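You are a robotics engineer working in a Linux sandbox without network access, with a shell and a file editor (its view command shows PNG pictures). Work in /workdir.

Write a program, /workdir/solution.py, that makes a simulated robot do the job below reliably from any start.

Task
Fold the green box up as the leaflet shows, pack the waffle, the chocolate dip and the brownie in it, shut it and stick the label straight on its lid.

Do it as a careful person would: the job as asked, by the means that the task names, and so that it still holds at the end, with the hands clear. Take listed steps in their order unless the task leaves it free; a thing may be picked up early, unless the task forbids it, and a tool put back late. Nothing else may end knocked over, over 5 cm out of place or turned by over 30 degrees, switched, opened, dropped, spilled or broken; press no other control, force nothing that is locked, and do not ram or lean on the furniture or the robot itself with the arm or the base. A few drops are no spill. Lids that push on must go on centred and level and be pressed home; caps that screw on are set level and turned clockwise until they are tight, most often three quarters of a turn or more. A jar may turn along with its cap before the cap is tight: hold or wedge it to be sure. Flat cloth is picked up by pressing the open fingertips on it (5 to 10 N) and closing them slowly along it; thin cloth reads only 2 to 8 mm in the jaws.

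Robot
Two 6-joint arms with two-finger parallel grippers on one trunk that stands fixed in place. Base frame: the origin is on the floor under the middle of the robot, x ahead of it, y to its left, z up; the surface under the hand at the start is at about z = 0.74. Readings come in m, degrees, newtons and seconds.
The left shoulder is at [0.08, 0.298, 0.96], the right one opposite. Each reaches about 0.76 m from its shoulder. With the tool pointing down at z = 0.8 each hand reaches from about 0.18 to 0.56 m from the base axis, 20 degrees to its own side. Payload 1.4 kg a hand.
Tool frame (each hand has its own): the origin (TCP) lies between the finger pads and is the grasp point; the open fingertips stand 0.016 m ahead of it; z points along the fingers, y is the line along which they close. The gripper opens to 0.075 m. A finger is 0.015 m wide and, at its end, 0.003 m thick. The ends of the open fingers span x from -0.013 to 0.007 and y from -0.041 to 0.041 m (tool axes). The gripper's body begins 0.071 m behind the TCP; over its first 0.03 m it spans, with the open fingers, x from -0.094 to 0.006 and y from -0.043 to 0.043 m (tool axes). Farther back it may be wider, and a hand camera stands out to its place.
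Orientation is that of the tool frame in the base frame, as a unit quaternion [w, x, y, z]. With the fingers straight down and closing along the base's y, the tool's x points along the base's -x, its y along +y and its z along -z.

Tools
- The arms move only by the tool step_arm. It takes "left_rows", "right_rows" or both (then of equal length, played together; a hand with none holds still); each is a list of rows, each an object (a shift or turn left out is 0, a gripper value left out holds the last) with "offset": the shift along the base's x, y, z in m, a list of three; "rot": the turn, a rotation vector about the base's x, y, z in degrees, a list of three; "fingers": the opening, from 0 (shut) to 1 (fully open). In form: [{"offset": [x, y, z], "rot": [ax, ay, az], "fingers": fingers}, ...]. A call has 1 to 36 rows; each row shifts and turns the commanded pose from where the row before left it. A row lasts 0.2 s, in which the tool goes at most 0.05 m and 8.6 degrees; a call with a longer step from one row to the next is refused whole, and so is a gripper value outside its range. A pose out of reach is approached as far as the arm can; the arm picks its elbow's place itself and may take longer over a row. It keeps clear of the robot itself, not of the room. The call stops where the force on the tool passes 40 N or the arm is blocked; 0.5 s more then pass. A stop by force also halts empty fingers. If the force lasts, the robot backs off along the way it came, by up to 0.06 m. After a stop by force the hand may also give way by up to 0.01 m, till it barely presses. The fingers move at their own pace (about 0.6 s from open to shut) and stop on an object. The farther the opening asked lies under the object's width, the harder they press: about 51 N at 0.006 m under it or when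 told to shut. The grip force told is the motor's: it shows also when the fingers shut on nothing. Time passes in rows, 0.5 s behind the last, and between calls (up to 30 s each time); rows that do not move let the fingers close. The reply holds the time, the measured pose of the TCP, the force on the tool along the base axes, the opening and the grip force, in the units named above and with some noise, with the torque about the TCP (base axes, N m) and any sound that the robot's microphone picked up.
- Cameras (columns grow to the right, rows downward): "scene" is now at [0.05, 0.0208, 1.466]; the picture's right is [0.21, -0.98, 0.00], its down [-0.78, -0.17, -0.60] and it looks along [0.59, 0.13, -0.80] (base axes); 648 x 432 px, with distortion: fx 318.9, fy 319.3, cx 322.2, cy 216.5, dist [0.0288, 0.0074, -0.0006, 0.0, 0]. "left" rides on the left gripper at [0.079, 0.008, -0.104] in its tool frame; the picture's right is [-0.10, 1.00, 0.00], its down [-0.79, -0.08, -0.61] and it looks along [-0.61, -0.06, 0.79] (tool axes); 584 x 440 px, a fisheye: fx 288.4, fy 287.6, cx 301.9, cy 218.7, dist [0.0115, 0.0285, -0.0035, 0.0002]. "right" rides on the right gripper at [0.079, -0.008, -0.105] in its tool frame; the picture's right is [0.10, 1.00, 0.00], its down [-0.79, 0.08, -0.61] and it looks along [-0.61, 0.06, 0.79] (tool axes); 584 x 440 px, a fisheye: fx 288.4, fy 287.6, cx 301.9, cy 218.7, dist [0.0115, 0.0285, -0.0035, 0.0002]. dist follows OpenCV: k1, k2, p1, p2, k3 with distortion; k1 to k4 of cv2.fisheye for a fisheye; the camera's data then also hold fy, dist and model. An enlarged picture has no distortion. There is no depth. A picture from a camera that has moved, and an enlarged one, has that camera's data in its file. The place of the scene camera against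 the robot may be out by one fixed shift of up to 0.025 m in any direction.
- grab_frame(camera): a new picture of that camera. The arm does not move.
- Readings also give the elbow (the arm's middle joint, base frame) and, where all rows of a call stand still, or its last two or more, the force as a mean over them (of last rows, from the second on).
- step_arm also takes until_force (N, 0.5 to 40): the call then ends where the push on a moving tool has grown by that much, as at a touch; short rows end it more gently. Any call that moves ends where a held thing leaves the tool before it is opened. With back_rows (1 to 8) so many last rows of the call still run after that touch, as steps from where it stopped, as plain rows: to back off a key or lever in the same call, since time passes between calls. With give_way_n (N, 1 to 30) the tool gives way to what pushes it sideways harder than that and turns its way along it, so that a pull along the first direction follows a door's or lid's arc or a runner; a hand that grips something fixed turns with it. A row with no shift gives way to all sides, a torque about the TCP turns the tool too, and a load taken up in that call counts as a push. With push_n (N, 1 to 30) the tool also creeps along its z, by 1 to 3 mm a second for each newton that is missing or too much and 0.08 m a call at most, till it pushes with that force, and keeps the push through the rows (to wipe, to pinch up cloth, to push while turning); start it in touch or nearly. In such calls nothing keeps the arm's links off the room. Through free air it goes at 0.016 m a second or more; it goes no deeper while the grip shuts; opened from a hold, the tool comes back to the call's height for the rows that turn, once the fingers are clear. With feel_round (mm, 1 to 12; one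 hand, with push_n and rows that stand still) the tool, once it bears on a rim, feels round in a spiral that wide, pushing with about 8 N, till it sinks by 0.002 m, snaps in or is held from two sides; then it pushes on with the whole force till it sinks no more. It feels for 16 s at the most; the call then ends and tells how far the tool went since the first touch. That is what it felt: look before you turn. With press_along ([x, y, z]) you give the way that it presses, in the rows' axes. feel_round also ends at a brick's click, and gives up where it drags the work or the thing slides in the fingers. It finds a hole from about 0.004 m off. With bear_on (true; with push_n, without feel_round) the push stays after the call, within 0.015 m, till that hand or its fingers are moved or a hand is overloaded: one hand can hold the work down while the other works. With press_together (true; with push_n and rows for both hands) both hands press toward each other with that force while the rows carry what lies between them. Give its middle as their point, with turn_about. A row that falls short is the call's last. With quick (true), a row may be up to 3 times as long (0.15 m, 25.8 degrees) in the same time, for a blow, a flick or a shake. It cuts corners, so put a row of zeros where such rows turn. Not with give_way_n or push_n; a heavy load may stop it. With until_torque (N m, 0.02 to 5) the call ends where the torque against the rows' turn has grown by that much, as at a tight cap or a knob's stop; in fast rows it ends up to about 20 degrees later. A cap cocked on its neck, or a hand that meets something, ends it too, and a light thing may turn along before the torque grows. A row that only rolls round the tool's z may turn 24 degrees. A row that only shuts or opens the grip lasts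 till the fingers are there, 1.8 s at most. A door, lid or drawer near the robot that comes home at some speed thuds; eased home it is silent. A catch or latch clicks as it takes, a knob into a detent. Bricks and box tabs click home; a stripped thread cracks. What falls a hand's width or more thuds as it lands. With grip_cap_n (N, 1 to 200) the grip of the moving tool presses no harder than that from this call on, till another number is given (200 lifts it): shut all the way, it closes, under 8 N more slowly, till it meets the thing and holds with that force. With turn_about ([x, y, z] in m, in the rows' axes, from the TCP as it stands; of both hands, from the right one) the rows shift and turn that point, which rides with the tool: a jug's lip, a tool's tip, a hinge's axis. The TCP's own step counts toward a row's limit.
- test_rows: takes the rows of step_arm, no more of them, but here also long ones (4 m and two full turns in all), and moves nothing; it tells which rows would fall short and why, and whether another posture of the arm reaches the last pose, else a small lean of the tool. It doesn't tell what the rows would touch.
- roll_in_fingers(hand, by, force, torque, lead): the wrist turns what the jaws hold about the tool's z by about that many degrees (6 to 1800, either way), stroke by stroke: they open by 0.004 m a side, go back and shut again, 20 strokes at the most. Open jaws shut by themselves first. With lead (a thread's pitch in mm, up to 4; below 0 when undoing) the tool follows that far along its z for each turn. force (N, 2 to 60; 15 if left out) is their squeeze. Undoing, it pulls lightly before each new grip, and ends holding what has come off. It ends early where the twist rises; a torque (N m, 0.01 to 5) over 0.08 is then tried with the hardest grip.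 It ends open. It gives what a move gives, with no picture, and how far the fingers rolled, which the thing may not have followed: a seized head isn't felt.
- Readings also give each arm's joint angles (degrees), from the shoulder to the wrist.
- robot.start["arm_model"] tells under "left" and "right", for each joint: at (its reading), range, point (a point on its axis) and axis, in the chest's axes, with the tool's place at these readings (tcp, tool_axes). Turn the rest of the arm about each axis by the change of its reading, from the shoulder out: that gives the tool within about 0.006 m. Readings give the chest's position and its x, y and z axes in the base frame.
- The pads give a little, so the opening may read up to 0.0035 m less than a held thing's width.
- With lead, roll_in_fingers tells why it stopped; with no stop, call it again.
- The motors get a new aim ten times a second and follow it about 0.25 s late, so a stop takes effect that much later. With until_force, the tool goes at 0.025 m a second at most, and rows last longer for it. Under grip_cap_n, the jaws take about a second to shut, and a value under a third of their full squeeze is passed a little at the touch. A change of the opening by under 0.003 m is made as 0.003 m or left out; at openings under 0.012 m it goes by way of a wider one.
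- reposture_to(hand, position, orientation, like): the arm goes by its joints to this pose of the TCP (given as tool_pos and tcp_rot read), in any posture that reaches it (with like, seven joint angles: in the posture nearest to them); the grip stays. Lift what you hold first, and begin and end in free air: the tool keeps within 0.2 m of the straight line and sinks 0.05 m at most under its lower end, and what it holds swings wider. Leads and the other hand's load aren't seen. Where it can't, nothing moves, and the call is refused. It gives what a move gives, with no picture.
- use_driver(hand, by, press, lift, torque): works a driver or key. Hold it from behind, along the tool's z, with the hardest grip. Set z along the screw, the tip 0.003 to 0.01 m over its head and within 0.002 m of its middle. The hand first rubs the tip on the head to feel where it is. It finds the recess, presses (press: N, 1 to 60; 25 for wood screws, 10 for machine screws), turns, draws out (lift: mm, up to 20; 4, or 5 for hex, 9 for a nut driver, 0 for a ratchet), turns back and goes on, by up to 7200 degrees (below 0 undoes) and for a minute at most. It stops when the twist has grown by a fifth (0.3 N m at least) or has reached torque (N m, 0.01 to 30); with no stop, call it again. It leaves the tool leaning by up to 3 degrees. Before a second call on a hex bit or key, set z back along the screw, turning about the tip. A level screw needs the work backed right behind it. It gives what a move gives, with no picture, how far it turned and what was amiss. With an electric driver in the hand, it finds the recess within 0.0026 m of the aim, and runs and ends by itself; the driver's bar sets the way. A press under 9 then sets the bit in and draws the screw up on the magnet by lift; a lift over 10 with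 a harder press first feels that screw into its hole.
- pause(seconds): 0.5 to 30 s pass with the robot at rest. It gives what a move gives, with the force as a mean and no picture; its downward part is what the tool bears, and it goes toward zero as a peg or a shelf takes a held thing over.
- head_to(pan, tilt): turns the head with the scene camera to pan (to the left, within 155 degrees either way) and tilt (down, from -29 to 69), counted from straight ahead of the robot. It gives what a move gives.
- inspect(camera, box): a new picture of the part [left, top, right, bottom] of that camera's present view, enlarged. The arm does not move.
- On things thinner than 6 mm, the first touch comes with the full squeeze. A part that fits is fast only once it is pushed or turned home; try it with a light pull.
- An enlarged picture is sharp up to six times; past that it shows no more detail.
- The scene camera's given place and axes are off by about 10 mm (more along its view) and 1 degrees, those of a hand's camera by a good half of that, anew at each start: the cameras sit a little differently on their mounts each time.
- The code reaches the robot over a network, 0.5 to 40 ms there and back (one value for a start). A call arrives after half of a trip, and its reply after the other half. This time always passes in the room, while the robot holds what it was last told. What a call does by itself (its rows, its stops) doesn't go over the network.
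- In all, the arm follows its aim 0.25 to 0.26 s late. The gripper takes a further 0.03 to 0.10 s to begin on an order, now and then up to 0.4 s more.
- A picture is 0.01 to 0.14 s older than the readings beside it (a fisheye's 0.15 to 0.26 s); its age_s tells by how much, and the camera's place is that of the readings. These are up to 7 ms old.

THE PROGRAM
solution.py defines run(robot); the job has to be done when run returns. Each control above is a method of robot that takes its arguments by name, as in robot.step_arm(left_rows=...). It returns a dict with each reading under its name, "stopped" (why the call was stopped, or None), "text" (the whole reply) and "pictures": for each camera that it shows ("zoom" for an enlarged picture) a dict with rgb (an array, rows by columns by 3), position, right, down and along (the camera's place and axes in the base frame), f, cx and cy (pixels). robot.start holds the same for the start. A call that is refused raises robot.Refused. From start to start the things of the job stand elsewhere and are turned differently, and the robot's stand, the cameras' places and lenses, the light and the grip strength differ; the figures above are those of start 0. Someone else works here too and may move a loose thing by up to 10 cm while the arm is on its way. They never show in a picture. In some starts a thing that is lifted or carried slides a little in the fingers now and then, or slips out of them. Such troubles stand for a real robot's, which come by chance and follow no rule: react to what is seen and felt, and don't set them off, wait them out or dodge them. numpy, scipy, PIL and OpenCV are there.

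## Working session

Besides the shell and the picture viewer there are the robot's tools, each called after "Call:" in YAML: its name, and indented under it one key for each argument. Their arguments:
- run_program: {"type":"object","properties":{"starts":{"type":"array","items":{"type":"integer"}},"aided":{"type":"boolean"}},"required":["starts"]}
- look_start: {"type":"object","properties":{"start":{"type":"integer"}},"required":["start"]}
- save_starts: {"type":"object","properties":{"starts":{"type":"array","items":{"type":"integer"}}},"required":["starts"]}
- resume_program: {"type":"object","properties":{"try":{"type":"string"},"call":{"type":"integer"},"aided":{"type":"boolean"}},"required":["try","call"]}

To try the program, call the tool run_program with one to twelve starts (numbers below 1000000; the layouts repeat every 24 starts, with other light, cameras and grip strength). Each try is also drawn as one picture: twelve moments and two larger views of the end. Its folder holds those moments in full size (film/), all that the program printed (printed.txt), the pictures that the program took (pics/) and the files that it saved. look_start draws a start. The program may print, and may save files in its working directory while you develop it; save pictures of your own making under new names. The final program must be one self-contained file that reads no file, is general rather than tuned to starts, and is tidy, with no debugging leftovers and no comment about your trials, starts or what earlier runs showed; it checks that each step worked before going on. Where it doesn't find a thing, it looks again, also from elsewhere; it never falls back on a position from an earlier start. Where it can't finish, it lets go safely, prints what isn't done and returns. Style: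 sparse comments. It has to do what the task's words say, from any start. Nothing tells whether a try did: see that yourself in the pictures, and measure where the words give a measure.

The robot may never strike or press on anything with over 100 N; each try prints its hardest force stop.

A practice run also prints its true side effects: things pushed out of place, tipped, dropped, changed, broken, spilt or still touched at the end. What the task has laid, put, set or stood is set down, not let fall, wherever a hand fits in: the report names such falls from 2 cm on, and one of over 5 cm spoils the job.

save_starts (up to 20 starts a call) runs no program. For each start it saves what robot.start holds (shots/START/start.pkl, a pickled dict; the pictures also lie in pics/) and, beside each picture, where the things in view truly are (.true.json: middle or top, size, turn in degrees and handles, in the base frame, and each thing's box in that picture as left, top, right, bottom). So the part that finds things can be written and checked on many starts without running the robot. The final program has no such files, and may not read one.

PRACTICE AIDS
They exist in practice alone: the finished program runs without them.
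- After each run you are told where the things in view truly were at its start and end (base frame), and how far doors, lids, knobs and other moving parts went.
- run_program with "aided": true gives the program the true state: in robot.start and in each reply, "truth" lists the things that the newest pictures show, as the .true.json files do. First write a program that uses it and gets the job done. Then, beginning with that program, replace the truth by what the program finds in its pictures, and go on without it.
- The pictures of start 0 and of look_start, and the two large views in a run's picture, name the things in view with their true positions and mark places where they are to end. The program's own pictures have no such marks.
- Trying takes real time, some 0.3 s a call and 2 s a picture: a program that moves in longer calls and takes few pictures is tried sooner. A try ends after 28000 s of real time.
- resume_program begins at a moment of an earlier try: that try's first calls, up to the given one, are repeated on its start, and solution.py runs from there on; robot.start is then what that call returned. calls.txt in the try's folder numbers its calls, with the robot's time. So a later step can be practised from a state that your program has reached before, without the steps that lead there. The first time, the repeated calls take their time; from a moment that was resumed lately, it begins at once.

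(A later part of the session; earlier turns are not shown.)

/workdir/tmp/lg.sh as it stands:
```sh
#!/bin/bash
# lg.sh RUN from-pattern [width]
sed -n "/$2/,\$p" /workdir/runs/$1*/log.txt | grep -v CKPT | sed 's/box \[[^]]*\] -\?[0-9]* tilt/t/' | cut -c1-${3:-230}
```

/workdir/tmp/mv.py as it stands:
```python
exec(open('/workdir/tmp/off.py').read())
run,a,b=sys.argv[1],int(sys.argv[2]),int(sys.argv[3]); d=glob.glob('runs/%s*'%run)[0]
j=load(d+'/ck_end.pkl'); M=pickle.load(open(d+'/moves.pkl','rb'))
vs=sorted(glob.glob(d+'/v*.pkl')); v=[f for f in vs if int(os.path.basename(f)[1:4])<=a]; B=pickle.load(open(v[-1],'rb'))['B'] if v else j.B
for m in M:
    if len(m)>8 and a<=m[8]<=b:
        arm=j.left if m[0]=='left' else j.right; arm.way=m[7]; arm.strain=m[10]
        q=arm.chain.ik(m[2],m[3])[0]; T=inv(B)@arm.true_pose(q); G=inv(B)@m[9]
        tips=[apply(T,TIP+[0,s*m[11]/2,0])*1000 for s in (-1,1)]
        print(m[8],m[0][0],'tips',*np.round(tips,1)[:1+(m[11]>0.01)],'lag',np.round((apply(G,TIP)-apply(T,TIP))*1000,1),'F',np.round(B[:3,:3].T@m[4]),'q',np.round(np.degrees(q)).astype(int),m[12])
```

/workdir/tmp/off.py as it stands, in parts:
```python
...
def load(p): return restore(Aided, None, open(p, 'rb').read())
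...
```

```bash
cd /workdir && python3 tmp/mv.py 071_start6 194 230 | grep -v "^[0-9]* l" | cut -c1-170; echo; python3 tmp/mv.py 071_start6 149 162 | grep -v "^[0-9]* r" | cut -c1-170; echo;  python3 tmp/mv.py 071_start13 263 279 | grep -v "^[0-9]* l" | cut -c1-170
```

```text
194 r tips [253.2  -2.9   6.4] [178.6  -3.2   7.2] lag [-0.9  3.1 -1.2] F [ 0. -0.  2.] q [27 50 82 45 90 29] 
195 r tips [253.3  -3.7  -3.1] [178.7  -4.3  -2.5] lag [-5.   4.   0.5] F [ 3. -4.  4.] q [27 52 82 44 90 29] 
196 r tips [241.8  -2.5  -4.6] [166.9  -2.7  -2.3] lag [-1.4  2.6  1.1] F [ 9. -3.  4.] q [28 53 79 45 88 30] 
197 r tips [233.5  -1.3  33.9] [158.6  -0.8  36.4] lag [2.3 1.  1.4] F [ 6. -1. -0.] q [29 49 76 51 88 31] iR=12 tR=12 oR=4
198 r tips [207.3  -0.5  66.2] [133.1  -0.3  76.5] lag [14.   0.4 -2.5] F [ 3.  0. -0.] q [30 46 74 53 83 32] iR=15 tR=38 oR=7
199 r tips [190.9   4.3  89.9] [116.9   4.6  99.4] lag [-2.3 -4.4 -3.1] F [ 2. -5.  0.] q [31 47 66 59 85 34] tR=12 oR=0 iR=-2
200 r tips [ 90.7  -2.5 115.2] [ 16.6  -4.4 123.1] lag [-4.5  3.5  6.2] F [-4.  4.  1.] q [45 51 53 60 96 45] 
201 r tips [226.    1.7 144.2] [151.6   1.6 149.3] lag [-0.8 -1.6  1.5] F [-1.  1. -2.] q [29 42 63 70 87 31] 
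202 r tips [ 627.3 -185.7  231. ] [ 559.2 -155.2  230.3] lag [-1.9  0.2  1.5] F [-2. -2. -1.] q [-42   5  98  76  90 -16] 
204 r tips [253.1  -0.6   6.4] [178.5  -0.7   7.4] lag [-0.8  0.6 -1.2] F [-0. -0.  2.] q [27 51 81 45 90 29] 
205 r tips [253.8  -2.1  -2. ] [179.2  -2.6  -1.9] lag [-5.5  2.4 -0.4] F [ 3. -5.  6.] q [27 52 81 45 90 29] tR=7
206 r tips [240.8  -0.7  -4.8] [165.9  -0.7  -2.4] lag [-0.3  0.7  1.3] F [10. -5.  4.] q [28 53 79 44 88 30] tR=10
207 r tips [216.8   0.8  39.2] [142.3   0.8  46.8] lag [18.8 -0.8 -6.5] F [ 4.  0. -0.] q [29 48 76 49 85 32] iR=13 tR=38
208 r tips [192.4   2.5  64.5] [118.8   2.   78.6] lag [28.6 -2.3 -2.7] F [ 0.  0. -2.] q [30 46 74 51 81 33] iR=12 tR=47 oR=12
209 r tips [190.9   1.3  89.1] [116.9   1.1  98. ] lag [-2.3 -1.2 -2. ] F [ 3. -4. -1.] q [32 47 67 59 85 34] iR=-0 tR=20 oR=2
210 r tips [ 91.3  -1.3 116. ] [ 17.1  -3.3 123.7] lag [-5.1  2.3  5.6] F [-4.  5.  0.] q [45 51 53 60 96 45] 
211 r tips [225.8   1.9 144.2] [151.4   1.8 149.5] lag [-0.5 -1.8  1.4] F [-0.  0. -2.] q [29 42 63 70 87 31] 
212 r tips [ 628.2 -183.7  231. ] [ 560.7 -152.   230.1] lag [-3.1 -2.4  1.6] F [-2. -2. -2.] q [-42   6  98  76  90 -15] 
214 r tips [253.   -1.5   7.4] [178.4  -1.8   8.2] lag [-0.8  1.6 -2.1] F [-0.  1.  2.] q [27 50 81 46 90 29] 
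215 r tips [253.7  -1.9  -1.8] [179.1  -2.6  -1.4] lag [-5.5  2.3 -0.7] F [ 3. -4.  5.] q [27 52 81 44 90 29] tR=11 oR=-0
216 r tips [239.8  -1.3  -4.7] [165.   -0.5  -2.1] lag [0.5 0.9 1.1] F [12. -4.  3.] q [28 53 80 44 88 31] tR=17
217 r tips [191.2   4.4  35.2] [117.8   4.1  48.7] lag [43.9 -4.2 -5.4] F [ 1.  1. -2.] q [30 49 76 46 82 33] iR=9 tR=43 oR=14
218 r tips [182.2   4.7  62.9] [109.4   4.1  79.3] lag [38.4 -4.4 -2.3] F [ 1. -0. -3.] q [31 46 74 49 80 33] iR=8 tR=40 oR=24
219 r tips [193.9   2.6  87.7] [119.8   3.2  96.3] lag [-5.3 -2.9 -0.4] F [ 2. -4. -1.] q [31 47 67 60 85 34] iR=0 tR=21 oR=5
220 r tips [ 90.3  -0.6 114.3] [ 16.2  -2.6 121.9] lag [-4.1  1.6  7.3] F [-4.  4.  1.] q [45 51 52 60 96 45] 
221 r tips [225.8   3.5 144.5] [151.4   3.4 150. ] lag [-0.5 -3.4  1. ] F [-0.  1. -2.] q [29 42 62 70 87 31] 
222 r tips [ 626.7 -183.7  230.8] [ 559.1 -152.2  230. ] lag [-1.5 -2.3  1.8] F [-2. -2. -2.] q [-42   5  98  76  90 -15] 
224 r tips [253.   -0.4   7.8] [178.4  -0.7   8.5] lag [-1.3  0.5 -2.5] F [-0. -1.  2.] q [27 51 81 46 90 29] 
225 r tips [252.8   0.1  -1.9] [178.2  -0.6  -1.3] lag [-5.1  0.3 -0.8] F [ 3. -3.  6.] q [27 52 81 45 90 29] tR=14 oR=-0
226 r tips [240.   -0.6  -4.6] [165.2   0.3  -2.2] lag [-0.2  0.1  1.1] F [12. -3.  4.] q [28 53 79 44 88 31] tR=17
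227 r tips [188.3   4.9  35.3] [115.    4.3  49.1] lag [46.7 -4.6 -5.7] F [ 1. -0. -2.] q [31 49 76 45 82 33] iR=8 tR=39 oR=19
228 r tips [181.9   5.3  63.2] [109.1   4.7  79.4] lag [38.7 -5.  -2.5] F [ 0.  0. -2.] q [31 46 74 49 80 33] iR=7 tR=37 oR=27
229 r tips [194.5   4.1  88.7] [120.4   4.3  97.3] lag [-5.9 -4.2 -1.4] F [ 3. -4. -0.] q [31 47 67 60 85 34] iR=0 tR=21 oR=7
230 r tips [ 91.3  -0.1 115.2] [ 17.1  -2.1 122.7] lag [-5.1  1.1  6.5] F [-5.  5.  1.] q [44 51 52 60 96 45] 

149 l tips [-174.6   -1.3    7.2] [-249.2   -1.6    5.8] lag [-3.1  1.5 -0.8] F [-0. -1.  1.] q [-6 44 94 42 86 -6] 
150 l tips [-173.9   -2.6    0.1] [-248.5   -2.2   -1.2] lag [ 0.2  2.4 -1.8] F [-1.  0.  6.] q [-6 45 94 41 86 -6] 
151 l tips [-169.4   -2.4    0. ] [-244.3   -2.6   -1.5] lag [ 3.9  2.5 -1.6] F [-10.   3.   7.] q [-5 45 94 41 86 -5] 
152 l tips [-159.2   -2.    39. ] [-234.1   -2.2   37.1] lag [-1.7  2.1 -1.5] F [-6. -1. -0.] q [-4 41 92 48 85 -4] iL=14 tL=14 oL=3
153 l tips [-131.7   -1.8   75.7] [-205.9   -2.3   65.3] lag [-15.4   2.1  -1.7] F [-3.  1. -0.] q [-3 38 90 53 79 -3] iL=15 tL=46
154 l tips [-118.7   -1.3   92.6] [-193.1   -1.9   84.2] lag [4.3 1.6 3.1] F [-2. -0. -2.] q [-1 36 88 57 81 -1] iL=10 oL=16
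155 l tips [-14.4   0.1 131.1] [-88.6  -0.2 123.2] lag [ 2.4  0.  -1.8] F [-1. -4. -1.] q [14 35 80 63 81 14] oL=22 tL=21
156 l tips [-150.8    4.1  150.9] [-225.3    4.1  145.6] lag [ 0.  -4.1 -0. ] F [-0.  0. -2.] q [-4 33 79 68 83 -5] 
157 l tips [-314.5 -169.9  232.1] [-380.9 -203.8  232.6] lag [-0.1 -0.4 -0.1] F [ 0. -0. -2.] q [-42   5  98  78  88 -16] 
159 l tips [-168.5    0.1   35.2] [-243.1    0.    33.8] lag [-3.2 -0.  -0.6] F [0. 0. 1.] q [-5 41 92 46 86 -6] 
160 l tips [-142.2   -2.8   37.8] [-216.7   -3.7   30.4] lag [-11.6   3.2   1.3] F [-2.  3. -2.] q [-3 41 93 47 81 -3] 
161 l tips [-115.3    0.5   93.7] [-189.4    0.3   84.6] lag [ 1.  -0.4  2.4] F [ 0.  0. -1.] q [ 0 36 89 56 80 -1] iL=2 tL=25 oL=37
162 l tips [-15.8   0.8 129.5] [-90.3   0.5 121.2] lag [ 4.2 -0.7  0. ] F [-2. -5.  0.] q [14 35 80 62 81 13] iL=4 tL=33 oL=79

263 r tips [251.7  -0.9   5.5] [177.2  -1.1   7.2] lag [ 0.6  1.  -0.7] F [0. 0. 2.] q [18 54 76 51 88 14] 
264 r tips [251.7  -1.2  -1.2] [177.3  -1.7  -0.2] lag [-3.5  1.4 -1.6] F [ 2. -5.  6.] q [18 55 75 51 88 14] 
265 r tips [241.2  -0.7  -2.4] [166.2  -0.9   0.1] lag [-0.7  0.8 -1.2] F [10. -5.  6.] q [19 55 75 50 87 15] 
266 r tips [234.1  -0.2  34.6] [159.1   0.3  37.5] lag [ 1.7 -0.1  0.5] F [ 5.  0. -1.] q [19 52 72 56 87 16] iR=11 tR=12 oR=4
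267 r tips [193.   -2.9  62.2] [119.7  -3.4  75.3] lag [27.8  3.2  0.1] F [-0. -1. -2.] q [21 50 69 59 79 17] tR=8 oR=0 iR=-2
268 r tips [190.4   3.4  86.5] [116.5   3.7  96.1] lag [-1.9 -3.5  0.2] F [ 2. -4.  1.] q [22 50 63 65 82 19] 
269 r tips [ 90.   -1.3 113.4] [ 16.   -3.2 121.8] lag [-3.9  2.2  7.8] F [-3.  4. -0.] q [35 50 55 64 88 31] 
270 r tips [225.6   2.7 141. ] [151.3   2.9 146.4] lag [-0.5 -2.8  4.5] F [-0.  1. -1.] q [19 47 56 76 85 16] 
271 r tips [ 552.3 -243.5  228.9] [ 487.3 -207.1  228.5] lag [-1.8 -1.   3.5] F [-1. -2. -2.] q [-41   7  96  79  90 -16] 
273 r tips [251.6  -1.3   4.3] [177.1  -1.3   6. ] lag [0.7 1.3 0.5] F [-0.  0.  2.] q [18 54 76 51 88 14] 
274 r tips [250.8  -0.6  -1.1] [176.4  -1.1   0.1] lag [-2.6  0.9 -1.9] F [ 3. -4.  7.] q [18 55 75 50 88 14] tR=4
275 r tips [240.5  -0.7  -2.3] [165.5  -0.3   0.2] lag [ 0.   0.5 -1.3] F [ 9. -4.  6.] q [19 56 74 50 87 15] tR=7
276 r tips [224.6  -0.3  36.8] [149.9  -0.5  42. ] lag [11.1  0.4 -2.8] F [4. 2. 0.] q [20 52 72 56 85 16] iR=13 tR=29
277 r tips [197.4   0.6  60.4] [123.7   0.2  72.7] lag [23.7 -0.4  2.3] F [ 2. -1. -1.] q [21 50 69 59 80 17] iR=14 tR=42 oR=11
278 r tips [196.4   1.3  81.2] [122.2   1.4  89.3] lag [-7.7 -1.4  6.4] F [ 2. -5. -1.] q [22 50 64 65 83 19] iR=9 tR=37 oR=20
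279 r tips [ 95.4  -1.8 116.1] [ 21.2  -3.  123.3] lag [-9.2  2.4  5.7] F [-2.  4.  1.] q [35 50 55 64 89 31] iR=11 tR=42 oR=69
```

```bash
cd /workdir && for s in 0 2 4 9 19; do echo "-- $s"; tmp/lg.sh 071_start$s "== fold_left" 400 | grep -E "look (bear|fear|outer|front|back)|TROUBLE|STOP" | awk '{printf "%s%s ", $1, $3; for(i=7;i<=NF;i++){k=$3; sub("bear","be",k); sub("fear","fe",k); sub("outer","o",k); sub("front","F",k); sub("back","B",k); if(index($i,k"=")==1) printf "%s ", $i}; printf "| "}'; echo; done
```

```text
-- 0
[88]bearL beL=92 | [98]fearL feL=14? | [107]front F=24 | [111]fearL feL=10? | [125]front F=84 | [134]fearL feL=92 | [144]outerL oL=31 | [162]bearR | [173]bearR | [184]bearR beR=20 | [192]bearR beR=96 | [202]fearR feR=90 | [212]outerR | [222]outerR oR=10 | [229]outerR oR=29 | [234]front F=85 | [247]back B=91 | [264]the | 
-- 2
[100]bearL beL=19 | [108]bearL beL=93 | [118]fearL feL=14? | [128]front F=24 | [132]fearL feL=10? | [146]front F=83 | [155]fearL feL=92 | [165]outerL oL=10 | [172]outerL oL=34 | [190]bearR beR=94 | [199]fearR feR=90 | [209]outerR | [219]outerR oR=31 | [224]front F=84 | [239]back B=85 | [306]stopped | [1183]stopped | [1186]stopped | 
-- 4
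[145]bearL beL=92 | [155]fearL feL=11? | [165]front F=24 | [169]fearL feL=10? | [183]front F=84 | [192]fearL feL=92 | [202]outerL oL=32 | [220]bearR beR=93 | [229]fearR feR=90 | [239]outerR | [249]outerR | [260]outerR oR=2 | [272]outerR oR=31 | [277]front F=84 | [291]back B=84 | [363]stopped | [487]the | 
-- 9
[130]bearL beL=13 | [141]bearL beL=93 | [151]fearL feL=10? | [160]front F=24 | [164]fearL feL=10? | [178]front F=83 | [188]fearL feL=92 | [198]outerL oL=31 | [216]bearR beR=92 | [226]fearR feR=90 | [236]outerR | [246]outerR oR=2 | [256]outerR oR=9 | [263]outerR oR=31 | [268]front F=84 | [283]back B=85 | [300]the | 
-- 19
[108]bearL beL=93 | [118]fearL feL=13? | [130]front F=23 | [134]fearL feL=10? | [150]front F=89 | [159]fearL feL=92 | [169]outerL oL=29 | [187]bearR beR=93 | [196]fearR feR=91 | [206]outerR oR=2 | [216]outerR oR=30 | [221]front F=90 | [235]back B=84 | [252]the | 
```

```bash
cd /workdir && python3 tmp/mv.py 071_start0 151 189 | grep -v "^[0-9]* l" | cut -c1-170; echo; python3 tmp/mv.py 071_start2 89 106 | grep -v "^[0-9]* r" | cut -c1-170; echo;  python3 tmp/mv.py 071_start9 119 138 | grep -v "^[0-9]* r" | cut -c1-170
```

```text
152 r tips [165.5  83.9   6.8] [91.1 81.7 15.9] lag [ 0.8  1.2 -1.8] F [ 0. -0.  1.] q [27 64 54 47 89 23] 
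153 r tips [166.8  80.5  -3.1] [92.3 78.8  4.9] lag [-4.5  4.3  0.7] F [ 2. -6.  4.] q [27 65 53 48 89 24] 
154 r tips [154.7  77.4  -3.2] [80.2 75.   5.4] lag [-0.4  7.8  0.5] F [4. 6. 4.] q [29 64 56 44 89 25] 
155 r tips [103.6  80.6  19.6] [31.2 74.4 38. ] lag [ 47.8   6.5 -10.2] F [-1.  1. -1.] q [31 63 53 42 84 26] 
156 r tips [104.5  83.4  30.5] [31.6 77.9 47.3] lag [37.1  3.4 -3.6] F [-2.  5. -1.] q [32 61 54 42 86 27] 
157 r tips [127.4  81.   24.6] [53.  78.3 33.3] lag [-1.7  4.3  8.9] F [-2.  5. -3.] q [32 61 56 44 92 27] 
158 r tips [61.5 86.   5.8] [-12.9  81.9  14. ] lag [-3.4  0.1 -1.7] F [ 5. -5.  1.] q [ 39  66  53  35 100  33] 
159 r tips [61.3 84.7  1.7] [-13.   81.    9.5] lag [-3.2  1.2  2.7] F [ 2. -1.  7.] q [ 40  66  53  35 100  33] 
160 r tips [116.4  83.7  86.7] [42.  80.2 95. ] lag [-0.8  2.1  2.4] F [-4.  4.  0.] q [34 54 55 47 95 28] 
161 r tips [ 580.2 -224.8  229.7] [ 514.4 -188.9  229.5] lag [-0.7 -0.2  2.4] F [-2. -2. -2.] q [-41   4  99  76  90 -15] 
163 r tips [166.   82.7   6.8] [91.6 80.4 15.6] lag [-0.   2.7 -1.7] F [-0. -1.  2.] q [27 64 53 48 89 23] 
164 r tips [166.6  81.1  -3. ] [92.1 79.1  4.9] lag [-4.5  4.1  0.6] F [ 1. -5.  4.] q [27 66 53 48 89 24] 
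165 r tips [153.2  77.3  -3. ] [78.8 74.4  5.7] lag [0.8 8.3 0.2] F [6. 5. 5.] q [29 64 56 44 89 25] 
166 r tips [95.8 79.4 19.1] [23.8 72.1 38.7] lag [ 55.2   8.4 -10.2] F [-1.  1. -1.] q [32 63 53 42 83 26] 
167 r tips [98.  80.9 30.7] [25.5 74.8 49. ] lag [43.   6.3 -4.5] F [-4.  7. -1.] q [32 61 55 41 85 27] 
168 r tips [123.   85.2  30.6] [48.6 82.2 40.1] lag [2.4 0.4 2.4] F [-2.  4. -0.] q [32 61 55 43 92 28] 
169 r tips [60.1 85.5  7.7] [-14.4  81.3  15.8] lag [-2.2  0.5 -3.5] F [ 4. -5.  1.] q [ 40  66  52  36 100  33] 
170 r tips [61.  83.1  1.7] [-13.4  79.3   9.4] lag [-3.1  2.7  2.7] F [-0. -0.  6.] q [ 40  66  52  36 100  33] 
171 r tips [114.9  84.8  86.5] [40.5 81.  95.1] lag [0.5 1.2 2.4] F [-4.  5.  1.] q [34 55 54 47 95 28] 
172 r tips [ 581.4 -224.4  229.9] [ 515.8 -188.2  229.9] lag [-2.  -0.8  2.1] F [-2. -2. -1.] q [-41   4  99  76  90 -15] 
174 r tips [164.7  84.1   6. ] [90.2 81.3 14.7] lag [ 0.4  2.6 -0.8] F [-0.  0.  2.] q [27 65 52 48 89 23] 
175 r tips [165.7  82.1  -3.2] [91.2 79.4  4.8] lag [-4.6  4.5  0.8] F [ 3. -6.  5.] q [27 66 52 48 89 23] 
176 r tips [151.9  78.8  -3. ] [77.5 75.5  5.9] lag [1.1 8.  0.1] F [11. -4.  5.] q [29 64 55 44 89 24] 
177 r tips [151.1  80.2   4.3] [76.7 77.  13.1] lag [0.1 6.5 9.9] F [ 9.  0. -2.] q [29 64 53 46 89 24] beR=6
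178 r tips [140.   81.   30.2] [65.7 77.5 39.7] lag [1.  5.8 0.4] F [ 7. -0.  1.] q [30 61 55 46 90 25] beR=34
179 r tips [132.1  83.7  30.7] [57.5 80.8 37.6] lag [-7.6  2.6  3.6] F [-3.  5.  1.] q [32 61 54 45 94 27] beR=20
180 r tips [59.3 85.9  6.2] [-15.1  81.6  14.5] lag [-2.4  0.5 -2.1] F [ 3. -5.  1.] q [ 39  66  51  36 100  32] 
181 r tips [59.9 85.2  1.5] [-14.3  80.9   9.1] lag [-3.1  1.2  2.9] F [-2.  2. 10.] q [ 40  67  52  36 100  32] 
182 r tips [113.6  87.2  88.3] [39.2 83.3 97. ] lag [ 0.8 -0.4  0.6] F [-2.  2.  0.] q [33 55 53 48 95 28] 
183 r tips [ 580.7 -225.1  229.9] [ 515.  -189.   229.9] lag [-1.3  0.   2.1] F [-1. -1. -2.] q [-41   4  99  77  90 -15] 
185 r tips [162.6  87.    4.6] [88.3 82.5 13.5] lag [-0.2  3.  -1.5] F [-0.  0.  2.] q [27 63 56 44 89 22] 
186 r tips [148.   87.6   2.7] [73.6 83.4 11.3] lag [-3.6  1.7  0.6] F [ 1.  4. -0.] q [29 63 56 42 91 24] beR=18
187 r tips [134.2  89.6  27. ] [59.6 86.1 33.7] lag [-12.8  -1.3   7.4] F [ 3. -2.  0.] q [31 62 53 45 94 26] beR=46
188 r tips [56.7 89.4 10.2] [-17.7  83.7  18.2] lag [-3.  -1.9 -6. ] F [ 2. -4.  2.] q [ 40  64  55  32 101  31] beR=167
189 r tips [55.5 88.8  7. ] [-18.8  82.8  14.9] lag [-1.8 -1.1 -2.7] F [-1.  2.  9.] q [ 40  65  55  32 101  31] beR=172

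90 l tips [-91.1  82.5  15.3] [-165.    82.4    6. ] lag [-1.   1.5 -1.1] F [-1. -1.  2.] q [13 63 58 58 82  9] 
91 l tips [-91.7  80.7   5. ] [-165.8   80.3   -3.4] lag [3.7 3.5 0.8] F [-2. -6.  5.] q [13 64 57 58 83 10] 
92 l tips [-80.   81.    5.9] [-154.5   80.4   -3.2] lag [0.2 3.3 0.2] F [-9. -5.  4.] q [14 65 56 58 82 11] 
93 l tips [-79.1  81.5  18.1] [-153.6   81.     9.1] lag [1.1 2.7 5. ] F [-8.  0. -2.] q [14 64 54 60 82 11] beL=12
94 l tips [-68.1  81.7  41.6] [-142.5   81.2   32.5] lag [ 0.2  2.6 -1.7] F [-5. -1.  1.] q [15 63 51 64 82 13] beL=38
95 l tips [-69.9  81.8  36.1] [-144.4   81.3   30.6] lag [18.7  2.5  4.5] F [-1.  5.  0.] q [16 61 55 61 86 14] beL=36
96 l tips [12.7 82.6 13.7] [-61.2  83.2   5. ] lag [ 3.3  1.1 -1.1] F [-1. -2.  2.] q [25 64 54 53 86 22] beL=19
97 l tips [11.7 80.4  6.9] [-62.3  80.9  -0.9] lag [4.4 3.3 5.2] F [-2. -3.  6.] q [25 65 54 53 86 22] 
98 l tips [-37.5  83.6  96.4] [-111.4   84.3   87.4] lag [-3.9  0.1  1.3] F [ 2.  2. -2.] q [19 57 50 67 84 16] 
99 l tips [-387.6 -163.8  235.3] [-454.8 -195.9  235.6] lag [-2.5 -0.9 -3.2] F [-1.  1.  1.] q [-40   4  98  78  90 -17] 
101 l tips [-90.7  82.7  14.1] [-164.7   82.5    5. ] lag [-1.8  1.4 -2. ] F [1. 0. 1.] q [13 63 58 57 83 10] 
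102 l tips [-76.7  86.9  19.1] [-150.9   86.5    9.2] lag [ 2.3 -2.7 -6.6] F [-6. -6.  2.] q [14 64 54 59 82 11] beL=22
103 l tips [-64.3  85.1  35.4] [-138.8   85.2   28.8] lag [13.6 -1.1  5.7] F [-1.  6.  0.] q [16 61 54 60 85 14] beL=45
104 l tips [13.2 82.5 15.8] [-60.8  83.2   7.8] lag [ 3.5  1.2 -3.6] F [0. 1. 2.] q [25 64 54 53 86 22] beL=168
105 l tips [13.  82.7 12.3] [-61.   83.4   4.3] lag [ 3.7  1.  -0.1] F [-2. -2.  8.] q [25 64 54 52 86 22] beL=172
106 l tips [-38.8  82.2  94.3] [-112.8   83.1   85.4] lag [-2.   1.4  3.4] F [2. 2. 0.] q [19 54 55 63 85 16] beL=93

120 l tips [-91.8  83.2  15. ] [-166.    82.7    5.8] lag [-0.2  1.  -0.8] F [ 1. -2.  2.] q [13 63 58 57 81 11] 
121 l tips [-91.7  83.8   7.6] [-166.1   83.3   -0.9] lag [ 3.8  0.5 -1.8] F [-1. -8.  4.] q [13 64 58 56 82 11] 
122 l tips [-80.4  83.1   8.4] [-155.    82.8   -0.8] lag [ 0.6  1.1 -2.2] F [-8. -1.  6.] q [14 64 57 57 81 12] 
123 l tips [-79.8  83.4  17.2] [-154.4   83.     8.1] lag [1.9 0.8 6. ] F [-7.  1. -1.] q [14 64 55 59 81 12] beL=8
124 l tips [-70.5  83.1  39.8] [-145.2   82.6   31.1] lag [ 2.8  1.1 -0.1] F [-6. -1.  1.] q [15 63 52 63 82 13] beL=34
125 l tips [-71.9  83.5  34.4] [-146.9   83.    29.6] lag [20.9  0.8  5.8] F [-1.  7.  0.] q [16 62 55 61 85 14] beL=32
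126 l tips [11.  83.1 12.8] [-63.2  83.9   4.1] lag [ 5.2  0.5 -0.2] F [-1.  0.  1.] q [25 64 54 52 85 23] beL=13
127 l tips [10.7 83.3  8.8] [-63.3  83.9   1. ] lag [5.4 0.4 3.3] F [0. 0. 9.] q [25 65 55 52 85 23] 
128 l tips [-41.1  83.9  94.1] [-115.4   84.9   85.5] lag [-0.2 -0.4  3.4] F [ 1.  0. -1.] q [18 57 50 67 83 16] 
129 l tips [-390.2 -165.6  232.1] [-457.9 -197.5  232.6] lag [ 0.4  2.  -0.2] F [-3.  2.  1.] q [-41   5  97  78  89 -18] 
131 l tips [-89.1  83.6  15.9] [-163.3   83.8    6.7] lag [-0.9  0.9 -1.7] F [-0. -0.  2.] q [13 63 57 58 81 11] 
132 l tips [-88.8  83.7   7.4] [-163.1   83.6   -1. ] lag [ 2.8  1.  -1.6] F [-0. -2.  6.] q [13 64 57 57 82 11] 
133 l tips [-77.4  82.7   8.3] [-152.1   82.5   -1. ] lag [-0.4  2.  -2.1] F [-8. -5.  6.] q [14 64 57 57 81 12] 
134 l tips [-69.3  83.4  27.6] [-143.6   83.    16.7] lag [-8.3  1.4 -3.5] F [-6.  2.  1.] q [15 63 54 60 80 13] beL=34
135 l tips [-36.   82.9  43.5] [-108.9   83.8   26.9] lag [-32.2   1.2   0.1] F [-1. -1. -2.] q [17 63 53 60 76 15] beL=75
136 l tips [-54.9  79.   32.1] [-129.2   79.1   23.8] lag [4.  5.4 9.8] F [ 1.  7. -1.] q [17 62 55 60 82 15] beL=56
137 l tips [10.9 85.7 17. ] [-63.5  86.3   9.3] lag [ 5.8 -1.7 -5. ] F [ 0. -1.  2.] q [25 65 53 54 86 23] beL=166
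138 l tips [11.3 86.2 12.8] [-62.8  86.7   5.4] lag [ 5.3 -2.2 -0.9] F [ 1.  3. 11.] q [25 65 54 53 86 23] beL=172
```

```bash
cd /workdir && for s in 0 2 4 9 19; do echo "-- $s"; tmp/lg.sh 071_start$s "== lock_sides" 210 | grep -E "look|shut|down|TROUBLE|STOP|TEXT" | head -14 | sed 's/ err \[[^]]*\]//' ; done
```

```text
-- 0
[247] look back [424.  86.] -88 F=85 B=91 lid=-1 feL=91? beL=92 oL=30? tL=21? iL=1? feR=89 beR=101 oR=28 tR=22 iR=1 wR=1
[254] shut t 0 | feL=90 beL=90 oL=90 tL=69 iL=111 feR=89 beR=101 oR=28 tR=22 iR=1 l tip [-102.4   -4.5   22.3] F [-7. -3.  5.] w17
[258] down 0 t 0 | feL=90 beL=90 oL=90 tL=75 iL=105 feR=89 beR=101 oR=28 tR=22 iR=1 l tip [-99.2  -5.4  20.6] F [ 1.  2. 15.] w9
[260] down 0 t 0 | feL=90 beL=90 oL=90 tL=75 iL=105 feR=89 beR=101 oR=28 tR=22 iR=1 l tip [-99.7  -6.9  19. ] F [ 1.  3. 22.] w9
[262] down 0 t 0 | feL=90 beL=90 oL=90 tL=77 iL=103 feR=89 beR=101 oR=28 tR=22 iR=1 l tip [-99.8  -7.6  15.8] F [ 2.  3. 26.] w9
[264] TROUBLE the left side is not locked ['Traceback (most recent call last):', "    note('==',name); getattr(j,name)(); ckpt(j,name)", '  File "solution.py", line 1594, in lock_sides']
-- 2
[239] look back [420.  42.] -92 F=84 B=85 feL=92? beL=93 oL=34? tL=21? iL=1? feR=89 beR=101 oR=31 tR=23 iR=1 wR=1
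[246] shut t 0 | feL=90 beL=90 oL=90 tL=68 iL=112 feR=88 beR=102 oR=31 tR=23 iR=1 l tip [-100.9   -5.    19.6] F [-6. -1.  7.] w17
[250] down 0 t 0 | feL=90 beL=90 oL=90 tL=74 iL=106 feR=87 beR=102 oR=31 tR=23 iR=1 l tip [-97.8  -6.8  17.5] F [ 2.  1. 14.] w9
[252] TEXT ['heard: click, click']
[252] down 2 t 0 | feL=90 beL=90 oL=90 tL=80 iL=100 feR=87 beR=102 oR=31 tR=23 iR=1 l tip [-97.3  -8.6  12. ] F [ 2.  2. 21.] w10
[259] look [420.  41.] -92 F=86 B=86 feL=90 beL=90 oL=90 tL=80 iL=100 feR=78? beR=94 oR=30? tR=23? iR=1? wR=1?
[266] shut t 0 | feL=90 beL=90 oL=90 tL=81 iL=100 feR=90 beR=90 oR=90 tR=68 iR=112 r tip [100.1  -2.1  23.4] F [ 7. -3.  6.] w16
[268] TEXT ['heard: click, click']
[270] down 2 t 0 | feL=90 beL=90 oL=90 tL=81 iL=99 feR=90 beR=90 oR=90 tR=80 iR=101 r tip [98.2 -6.3 20.1] F [-1.  0. 13.] w9
[272] down 2 t 0 | feL=90 beL=90 oL=90 tL=81 iL=99 feR=90 beR=90 oR=90 tR=80 iR=101 r tip [99.3 -8.2 17.4] F [-1.  0. 24.] w9
[282] look [420.  45.] -91 F=89? B=86? feL=90 beL=90 oL=90 tL=80 iL=99 feR=90? beR=90? oR=90? tR=80? iR=100? wR=1?
[306] STOPPED stopped in row 4 (left hand): the arm was blocked; the commanded pose is now the measured one
[306] TEXT ['the left forearm leant on something, up to 18 N']
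[307] set down w[737, 215, 749],39,t0 c[376, 346, 748],-15,t0 b[573, 150, 767],58,t1 l[387, -423, 815],-121,t0 l tip [-107.9  148.7   21.7] F [-1. -1.  0.] w36
-- 4
[291] look back [423.  43.] -90 F=85 B=84 feL=91? beL=92 oL=31? tL=20? iL=1? feR=89 beR=101 oR=31 tR=22 iR=5 wR=1
[298] shut t 0 | feL=90 beL=90 oL=90 tL=69 iL=111 feR=89 beR=101 oR=30 tR=22 iR=5 l tip [-103.2   -2.7   19.5] F [-6. -2.  7.] w17
[302] down 0 t 0 | feL=90 beL=90 oL=90 tL=78 iL=102 feR=84 beR=101 oR=30 tR=22 iR=5 l tip [-100.4   -4.7   17.1] F [-0. -0. 14.] w10
[304] TEXT ['heard: click, click']
[304] down 2 t 0 | feL=90 beL=90 oL=90 tL=80 iL=100 feR=84 beR=101 oR=30 tR=22 iR=5 l tip [-101.2   -7.3    8.5] F [ 2.  2. 18.] w9
[311] look [422.  42.] -90 F=86 B=87 feL=90 beL=90 oL=90 tL=80 iL=100 feR=75? beR=93 oR=26? tR=21? iR=5? wR=1?
[318] shut t 0 | feL=90 beL=90 oL=90 tL=80 iL=100 feR=90 beR=90 oR=90 tR=70 iR=110 r tip [99.  -3.9 20. ] F [ 4. -2.  6.] w16
[322] down 0 t 0 | feL=90 beL=90 oL=90 tL=80 iL=100 feR=90 beR=90 oR=90 tR=77 iR=103 r tip [97.1 -6.5 18.8] F [-2.  0. 14.] w9
[324] down 0 t 0 | feL=90 beL=90 oL=90 tL=80 iL=100 feR=90 beR=90 oR=90 tR=78 iR=102 r tip [98.2 -8.  16.5] F [-2. -0. 24.] w9
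[325] TEXT ['heard: click, click']
[326] down 2 t 0 | feL=90 beL=90 oL=90 tL=80 iL=100 feR=90 beR=90 oR=90 tR=81 iR=100 r tip [98.6 -8.3 14.2] F [-2. -0. 29.] w9
[336] look [425.  45.] -91 F=89? B=87? feL=90 beL=90 oL=90 tL=80 iL=100 feR=90? beR=90? oR=90? tR=81? iR=98? wR=1?
[357] TEXT ['the left forearm leant on something, up to 6 N']
[358] TEXT ['the left forearm leant on something, up to 8 N']
-- 9
[283] look back [420.  45.] -91 F=84 B=85 feL=92? beL=93 oL=30? tL=22? iL=1? feR=90 beR=102 oR=31 tR=24 iR=1 wR=1
[290] shut t 0 | feL=90 beL=90 oL=90 tL=68 iL=112 feR=79 beR=102 oR=31 tR=24 iR=1 l tip [-101.8   -3.2   20.6] F [-5. -2.  5.] w17
[294] down 0 t 0 | feL=90 beL=90 oL=90 tL=69 iL=111 feR=79 beR=102 oR=31 tR=24 iR=1 l tip [-98.6  -4.2  18.5] F [ 2.  3. 15.] w9
[296] down 0 t 0 | feL=90 beL=90 oL=90 tL=69 iL=111 feR=79 beR=102 oR=31 tR=24 iR=1 l tip [-99.   -6.   16.3] F [ 1.  2. 24.] w9
[298] down 0 t 0 | feL=90 beL=90 oL=90 tL=71 iL=109 feR=79 beR=102 oR=31 tR=24 iR=1 l tip [-99.   -6.1  13.8] F [ 2.  4. 26.] w9
[300] TROUBLE the left side is not locked ['Traceback (most recent call last):', "    note('==',name); getattr(j,name)(); ckpt(j,name)", '  File "solution.py", line 1594, in lock_sides']
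-- 19
[235] look back [424.  41.] -93 F=90 B=84 feL=92? beL=93 oL=29? tL=21? iL=1? feR=89 beR=100 oR=30 tR=23 iR=1
[242] shut t 0 | feL=90 beL=90 oL=90 tL=68 iL=112 feR=90 beR=101 oR=30 tR=23 iR=1 l tip [-102.8   -3.    20.5] F [-7. -4.  7.] w17
[246] down 0 t 0 | feL=90 beL=90 oL=90 tL=74 iL=106 feR=90 beR=101 oR=30 tR=23 iR=1 l tip [-99.8  -5.   19.2] F [ 2.  1. 18.] w9
[248] down 0 t 0 | feL=90 beL=90 oL=90 tL=74 iL=106 feR=90 beR=101 oR=30 tR=23 iR=1 l tip [-100.9   -8.    15.4] F [ 1.  1. 25.] w9
[250] down 0 t 0 | feL=90 beL=90 oL=90 tL=76 iL=104 feR=90 beR=101 oR=30 tR=23 iR=1 l tip [-100.8   -7.5   15. ] F [ 1.  2. 28.] w9
[252] TROUBLE the left side is not locked ['Traceback (most recent call last):', "    note('==',name); getattr(j,name)(); ckpt(j,name)", '  File "solution.py", line 1594, in lock_sides']
```

```bash
cd /workdir && python3 tmp/mv.py 071_start0 249 264 | cut -c1-190; echo; python3 tmp/mv.py 071_start2 241 256 | cut -c1-190; python3 - <<'E'
import pickle,glob
d=pickle.load(open(sorted(glob.glob('/workdir/runs/071_start2/v28*.pkl')+glob.glob('/workdir/runs/071_start2/v27*.pkl'))[-1],'rb'))
for k,t in d['known'].items():
    if 'left' in k or 'wall' in k: print(k,{a:b for a,b in t.items() if a not in ('name','box')})
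E
```

```text
249 l tips [-104.6   -7.8  113.1] [-147.9   -7.8   87.5] lag [-3.4  2.8 -0.8] F [-1.  3. -1.] q [ -1  15 124  14  60  13] iL=4 tL=29
250 l tips [-67.8  -9.6  98. ] [-111.    -9.7   71.9] lag [-5.9  4.7  0.9] F [-1.  0.  3.] q [  5  17 126   7  63  20] iL=9 tL=43 oL=90
251 l tips [-63.9  -9.1  65.8] [-107.9  -10.2   41.1] lag [3.3 4.7 4. ] F [0. 1. 4.] q [  7  21 129   0  66  22] tL=87 iL=11 oL=89
252 l tips [-62.8  -4.5  15.3] [-112.4   -4.5   24.6] lag [-5.8 -0.5 -0.8] F [-2. -3.  2.] q [ 26  33 111  20 107  24] iL=56 feL=90 tL=93
253 l tips [-94.2  -4.3  20.3] [-110.8   -4.8   24.3] lag [ 9.  -0.5 -3.1] F [-7. -3.  5.] q [ 25  33 111  22 110  24] iL=111 oL=90 tL=69 beL=90
254 l tips [-94.1  -4.2  20.3] [-110.8   -4.7   24.3] lag [ 9.  -0.5 -3.1] F [-7. -3.  5.] q [ 25  33 111  22 110  24] 
255 l tips [-94.   -4.2  20.3] [-110.9   -4.7   24.3] lag [ 9.  -0.5 -3.1] F [-5. -2.  3.] q [ 25  33 111  22 110  24] 
256 l tips [-96.3  -6.1  21.2] lag [0.8 1.1 0.7] F [ 2.  4. -1.] q [ 20  26 124   6  98  20] iL=105 tL=75
257 l tips [-96.   -6.2  21.3] lag [0.5 1.2 0.6] F [2. 4. 0.] q [ 20  26 124   5  98  20] 
258 l tips [-94.7  -5.4  20.6] lag [-0.8  0.4  1.4] F [ 1.  2. 15.] q [ 20  26 124   6  98  20] 
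259 l tips [-94.7  -5.4  20.6] lag [-0.8  0.4  1.4] F [ 1.  2. 15.] q [ 20  26 124   6  98  20] 
260 l tips [-95.2  -6.9  19. ] lag [-0.3  1.9  3. ] F [ 1.  3. 22.] q [ 20  26 125   6  97  20] 
261 l tips [-95.3  -6.9  18.7] lag [-0.2  2.   3.3] F [ 2.  4. 22.] q [ 20  26 125   6  97  20] 
262 l tips [-95.3  -7.6  15.8] lag [-0.2  2.6  6.2] F [ 2.  3. 26.] q [ 20  27 125   6  97  20] iL=103 tL=77
263 l tips [-94.7  -4.7  20.6] lag [-0.5 -2.9 -4.9] F [ 1. -1. 13.] q [ 20  26 124   6  98  21] iL=102 tL=78
264 l tips [-94.9  -4.7  20.6] lag [-0.5 -2.9 -4.9] F [ 0.  0. 12.] q [ 20  26 124   6  98  21] 

241 l tips [-107.7   -8.8  112.4] [-150.5   -8.7   87. ] lag [-0.6  3.7 -0.2] F [-1.  3. -1.] q [  6  16 122  14  63  14] iL=3 tL=28
242 l tips [-69.9 -10.9  97.3] [-112.5  -10.9   71.4] lag [-4.   5.9  1.6] F [-1.  2.  3.] q [ 12  19 123   8  65  20] tL=43 iL=9 oL=90
243 l tips [-64.7 -10.3  63.9] [-108.1  -11.2   39.4] lag [3.8 5.7 5.9] F [0. 2. 4.] q [ 14  24 125   1  68  22] tL=90 iL=12 oL=88
244 l tips [-61.8  -4.7  12.9] [-111.    -4.5   21.5] lag [-7.1 -0.4  2. ] F [-1. -3.  2.] q [ 32  36 107  23 107  23] iL=58 oL=90 feL=90 tL=92 beL=91
245 l tips [-92.7  -4.8  17.8] [-109.2   -5.3   21.5] lag [ 7.5  0.1 -0.4] F [-6. -2.  7.] q [ 31  36 106  25 110  24] oL=90 iL=112 tL=68 feR=88 beL=90
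246 l tips [-92.7  -4.7  17.8] [-109.1   -5.2   21.5] lag [ 7.5 -0.  -0.4] F [-6. -1.  7.] q [ 31  36 106  25 110  24] 
247 l tips [-92.6  -4.8  17.7] [-109.2   -5.3   21.5] lag [ 7.5  0.1 -0.4] F [-4. -1.  4.] q [ 31  36 106  25 110  24] 
248 l tips [-95.1  -6.6  17.7] lag [-0.3  1.6  4.3] F [ 2.  3. -1.] q [ 27  29 120   8 100  20] iL=107 tL=73
249 l tips [-95.   -6.6  17.7] lag [-0.4  1.6  4.3] F [ 3.  3. -2.] q [ 27  29 120   7  99  20] 
250 l tips [-93.2  -6.8  17.6] lag [-2.2  1.8  4.5] F [ 2.  1. 14.] q [ 26  29 120   8  98  20] 
251 l tips [-93.2  -6.8  17.5] lag [-2.2  1.8  4.6] F [ 2.  1. 12.] q [ 26  29 120   8  98  20] 
252 l tips [-92.5  -8.6  12.1] lag [-2.7  3.6 10. ] F [ 2.  2. 21.] q [ 26  30 120   7  98  20] iL=100 tL=80
253 l tips [-93.3  -6.6  11.3] lag [ 0.6 -2.   0.8] F [-0.  1.  8.] q [ 26  30 120   7  98  20] 
254 l tips [-92.4  -6.7  11.1] lag [-0.5 -1.9  1. ] F [1. 1. 9.] q [ 27  30 120   6  99  20] 
255 r tips [95.2 13.2 36.2] lag [-1.6 -0.6 -0.7] F [ 2. -1. -2.] q [ 47  35 115  -2 134  48] 
256 r tips [101.1  12.3  37.3] [83.1 15.8 37.1] lag [ 0.4 -1.1 -1.7] F [ 1. -0. -2.] q [ 47  35 115  -2 134  48] beR=96 feR=78
right outer wall {'centre': [0.417, -0.06, 0.776], 'moves': 'turns', 'axis': [-1.0, 0.02, 0.0], 'pivot': [0.417, -0.06, 0.741], 'now': 89.7, 'shut_open': [90.0, 0.0], 'call': 280}
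right wall top {'centre': [0.417, -0.057, 0.81], 'moves': 'turns', 'axis': [-1.0, 0.02, 0.0], 'pivot': [0.417, -0.06, 0.81], 'now': 79.6, 'shut_open': [90.0, 0.0], 'call': 280}
right inner wall {'centre': [0.417, -0.053, 0.777], 'handles': [[0.417, -0.052, 0.751]], 'moves': 'turns', 'axis': [-1.0, 0.02, 0.0], 'pivot': [0.417, -0.054, 0.811], 'now': 99.7, 'shut_open': [90.0, 0.0], 'call': 280}
front wall {'centre': [0.358, 0.045, 0.775], 'moves': 'turns', 'axis': [0.02, 1.0, 0.0], 'pivot': [0.358, 0.045, 0.742], 'now': 88.9, 'shut_open': [90.0, 0.0], 'call': 279}
back wall {'centre': [0.482, 0.042, 0.776], 'moves': 'turns', 'axis': [-0.02, -1.0, 0.0], 'pivot': [0.481, 0.042, 0.741], 'now': 88.9, 'shut_open': [90.0, 0.0], 'call': 285}
left front ear {'centre': [0.388, 0.144, 0.775], 'handles': [[0.409, 0.144, 0.771]], 'moves': 'turns', 'axis': [0.02, 0.0, -1.0], 'pivot': [0.36, 0.145, 0.776], 'now': 89.6, 'shut_open': [90.0, 0.0], 'call': 285}
left inner wall {'centre': [0.422, 0.14, 0.777], 'handles': [[0.422, 0.139, 0.751]], 'moves': 'turns', 'axis': [1.0, -0.02, 0.0], 'pivot': [0.422, 0.14, 0.811], 'now': 98.9, 'shut_open': [90.0, 0.0], 'call': 285}
left back ear {'centre': [0.457, 0.143, 0.775], 'handles': [[0.435, 0.143, 0.771]], 'moves': 'turns', 'axis': [0.02, 0.0, 1.0], 'pivot': [0.484, 0.142, 0.776], 'now': 89.6, 'shut_open': [90.0, 0.0], 'call': 285}
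left outer wall {'centre': [0.422, 0.147, 0.776], 'moves': 'turns', 'axis': [1.0, -0.02, 0.0], 'pivot': [0.422, 0.147, 0.741], 'now': 89.7, 'shut_open': [90.0, 0.0], 'call': 285}
left wall top {'centre': [0.422, 0.144, 0.81], 'moves': 'turns', 'axis': [1.0, -0.02, 0.0], 'pivot': [0.422, 0.147, 0.81], 'now': 80.4, 'shut_open': [90.0, 0.0], 'call': 285}
left lid wing {'centre': [0.486, 0.159, 0.87], 'handles': [[0.487, 0.185, 0.882]], 'moves': 'turns', 'axis': [0.02, 0.0, 1.0], 'pivot': [0.486, 0.134, 0.868], 'now': 0.0, 'shut_open': [90.0, 0.0], 'call': 285}
```

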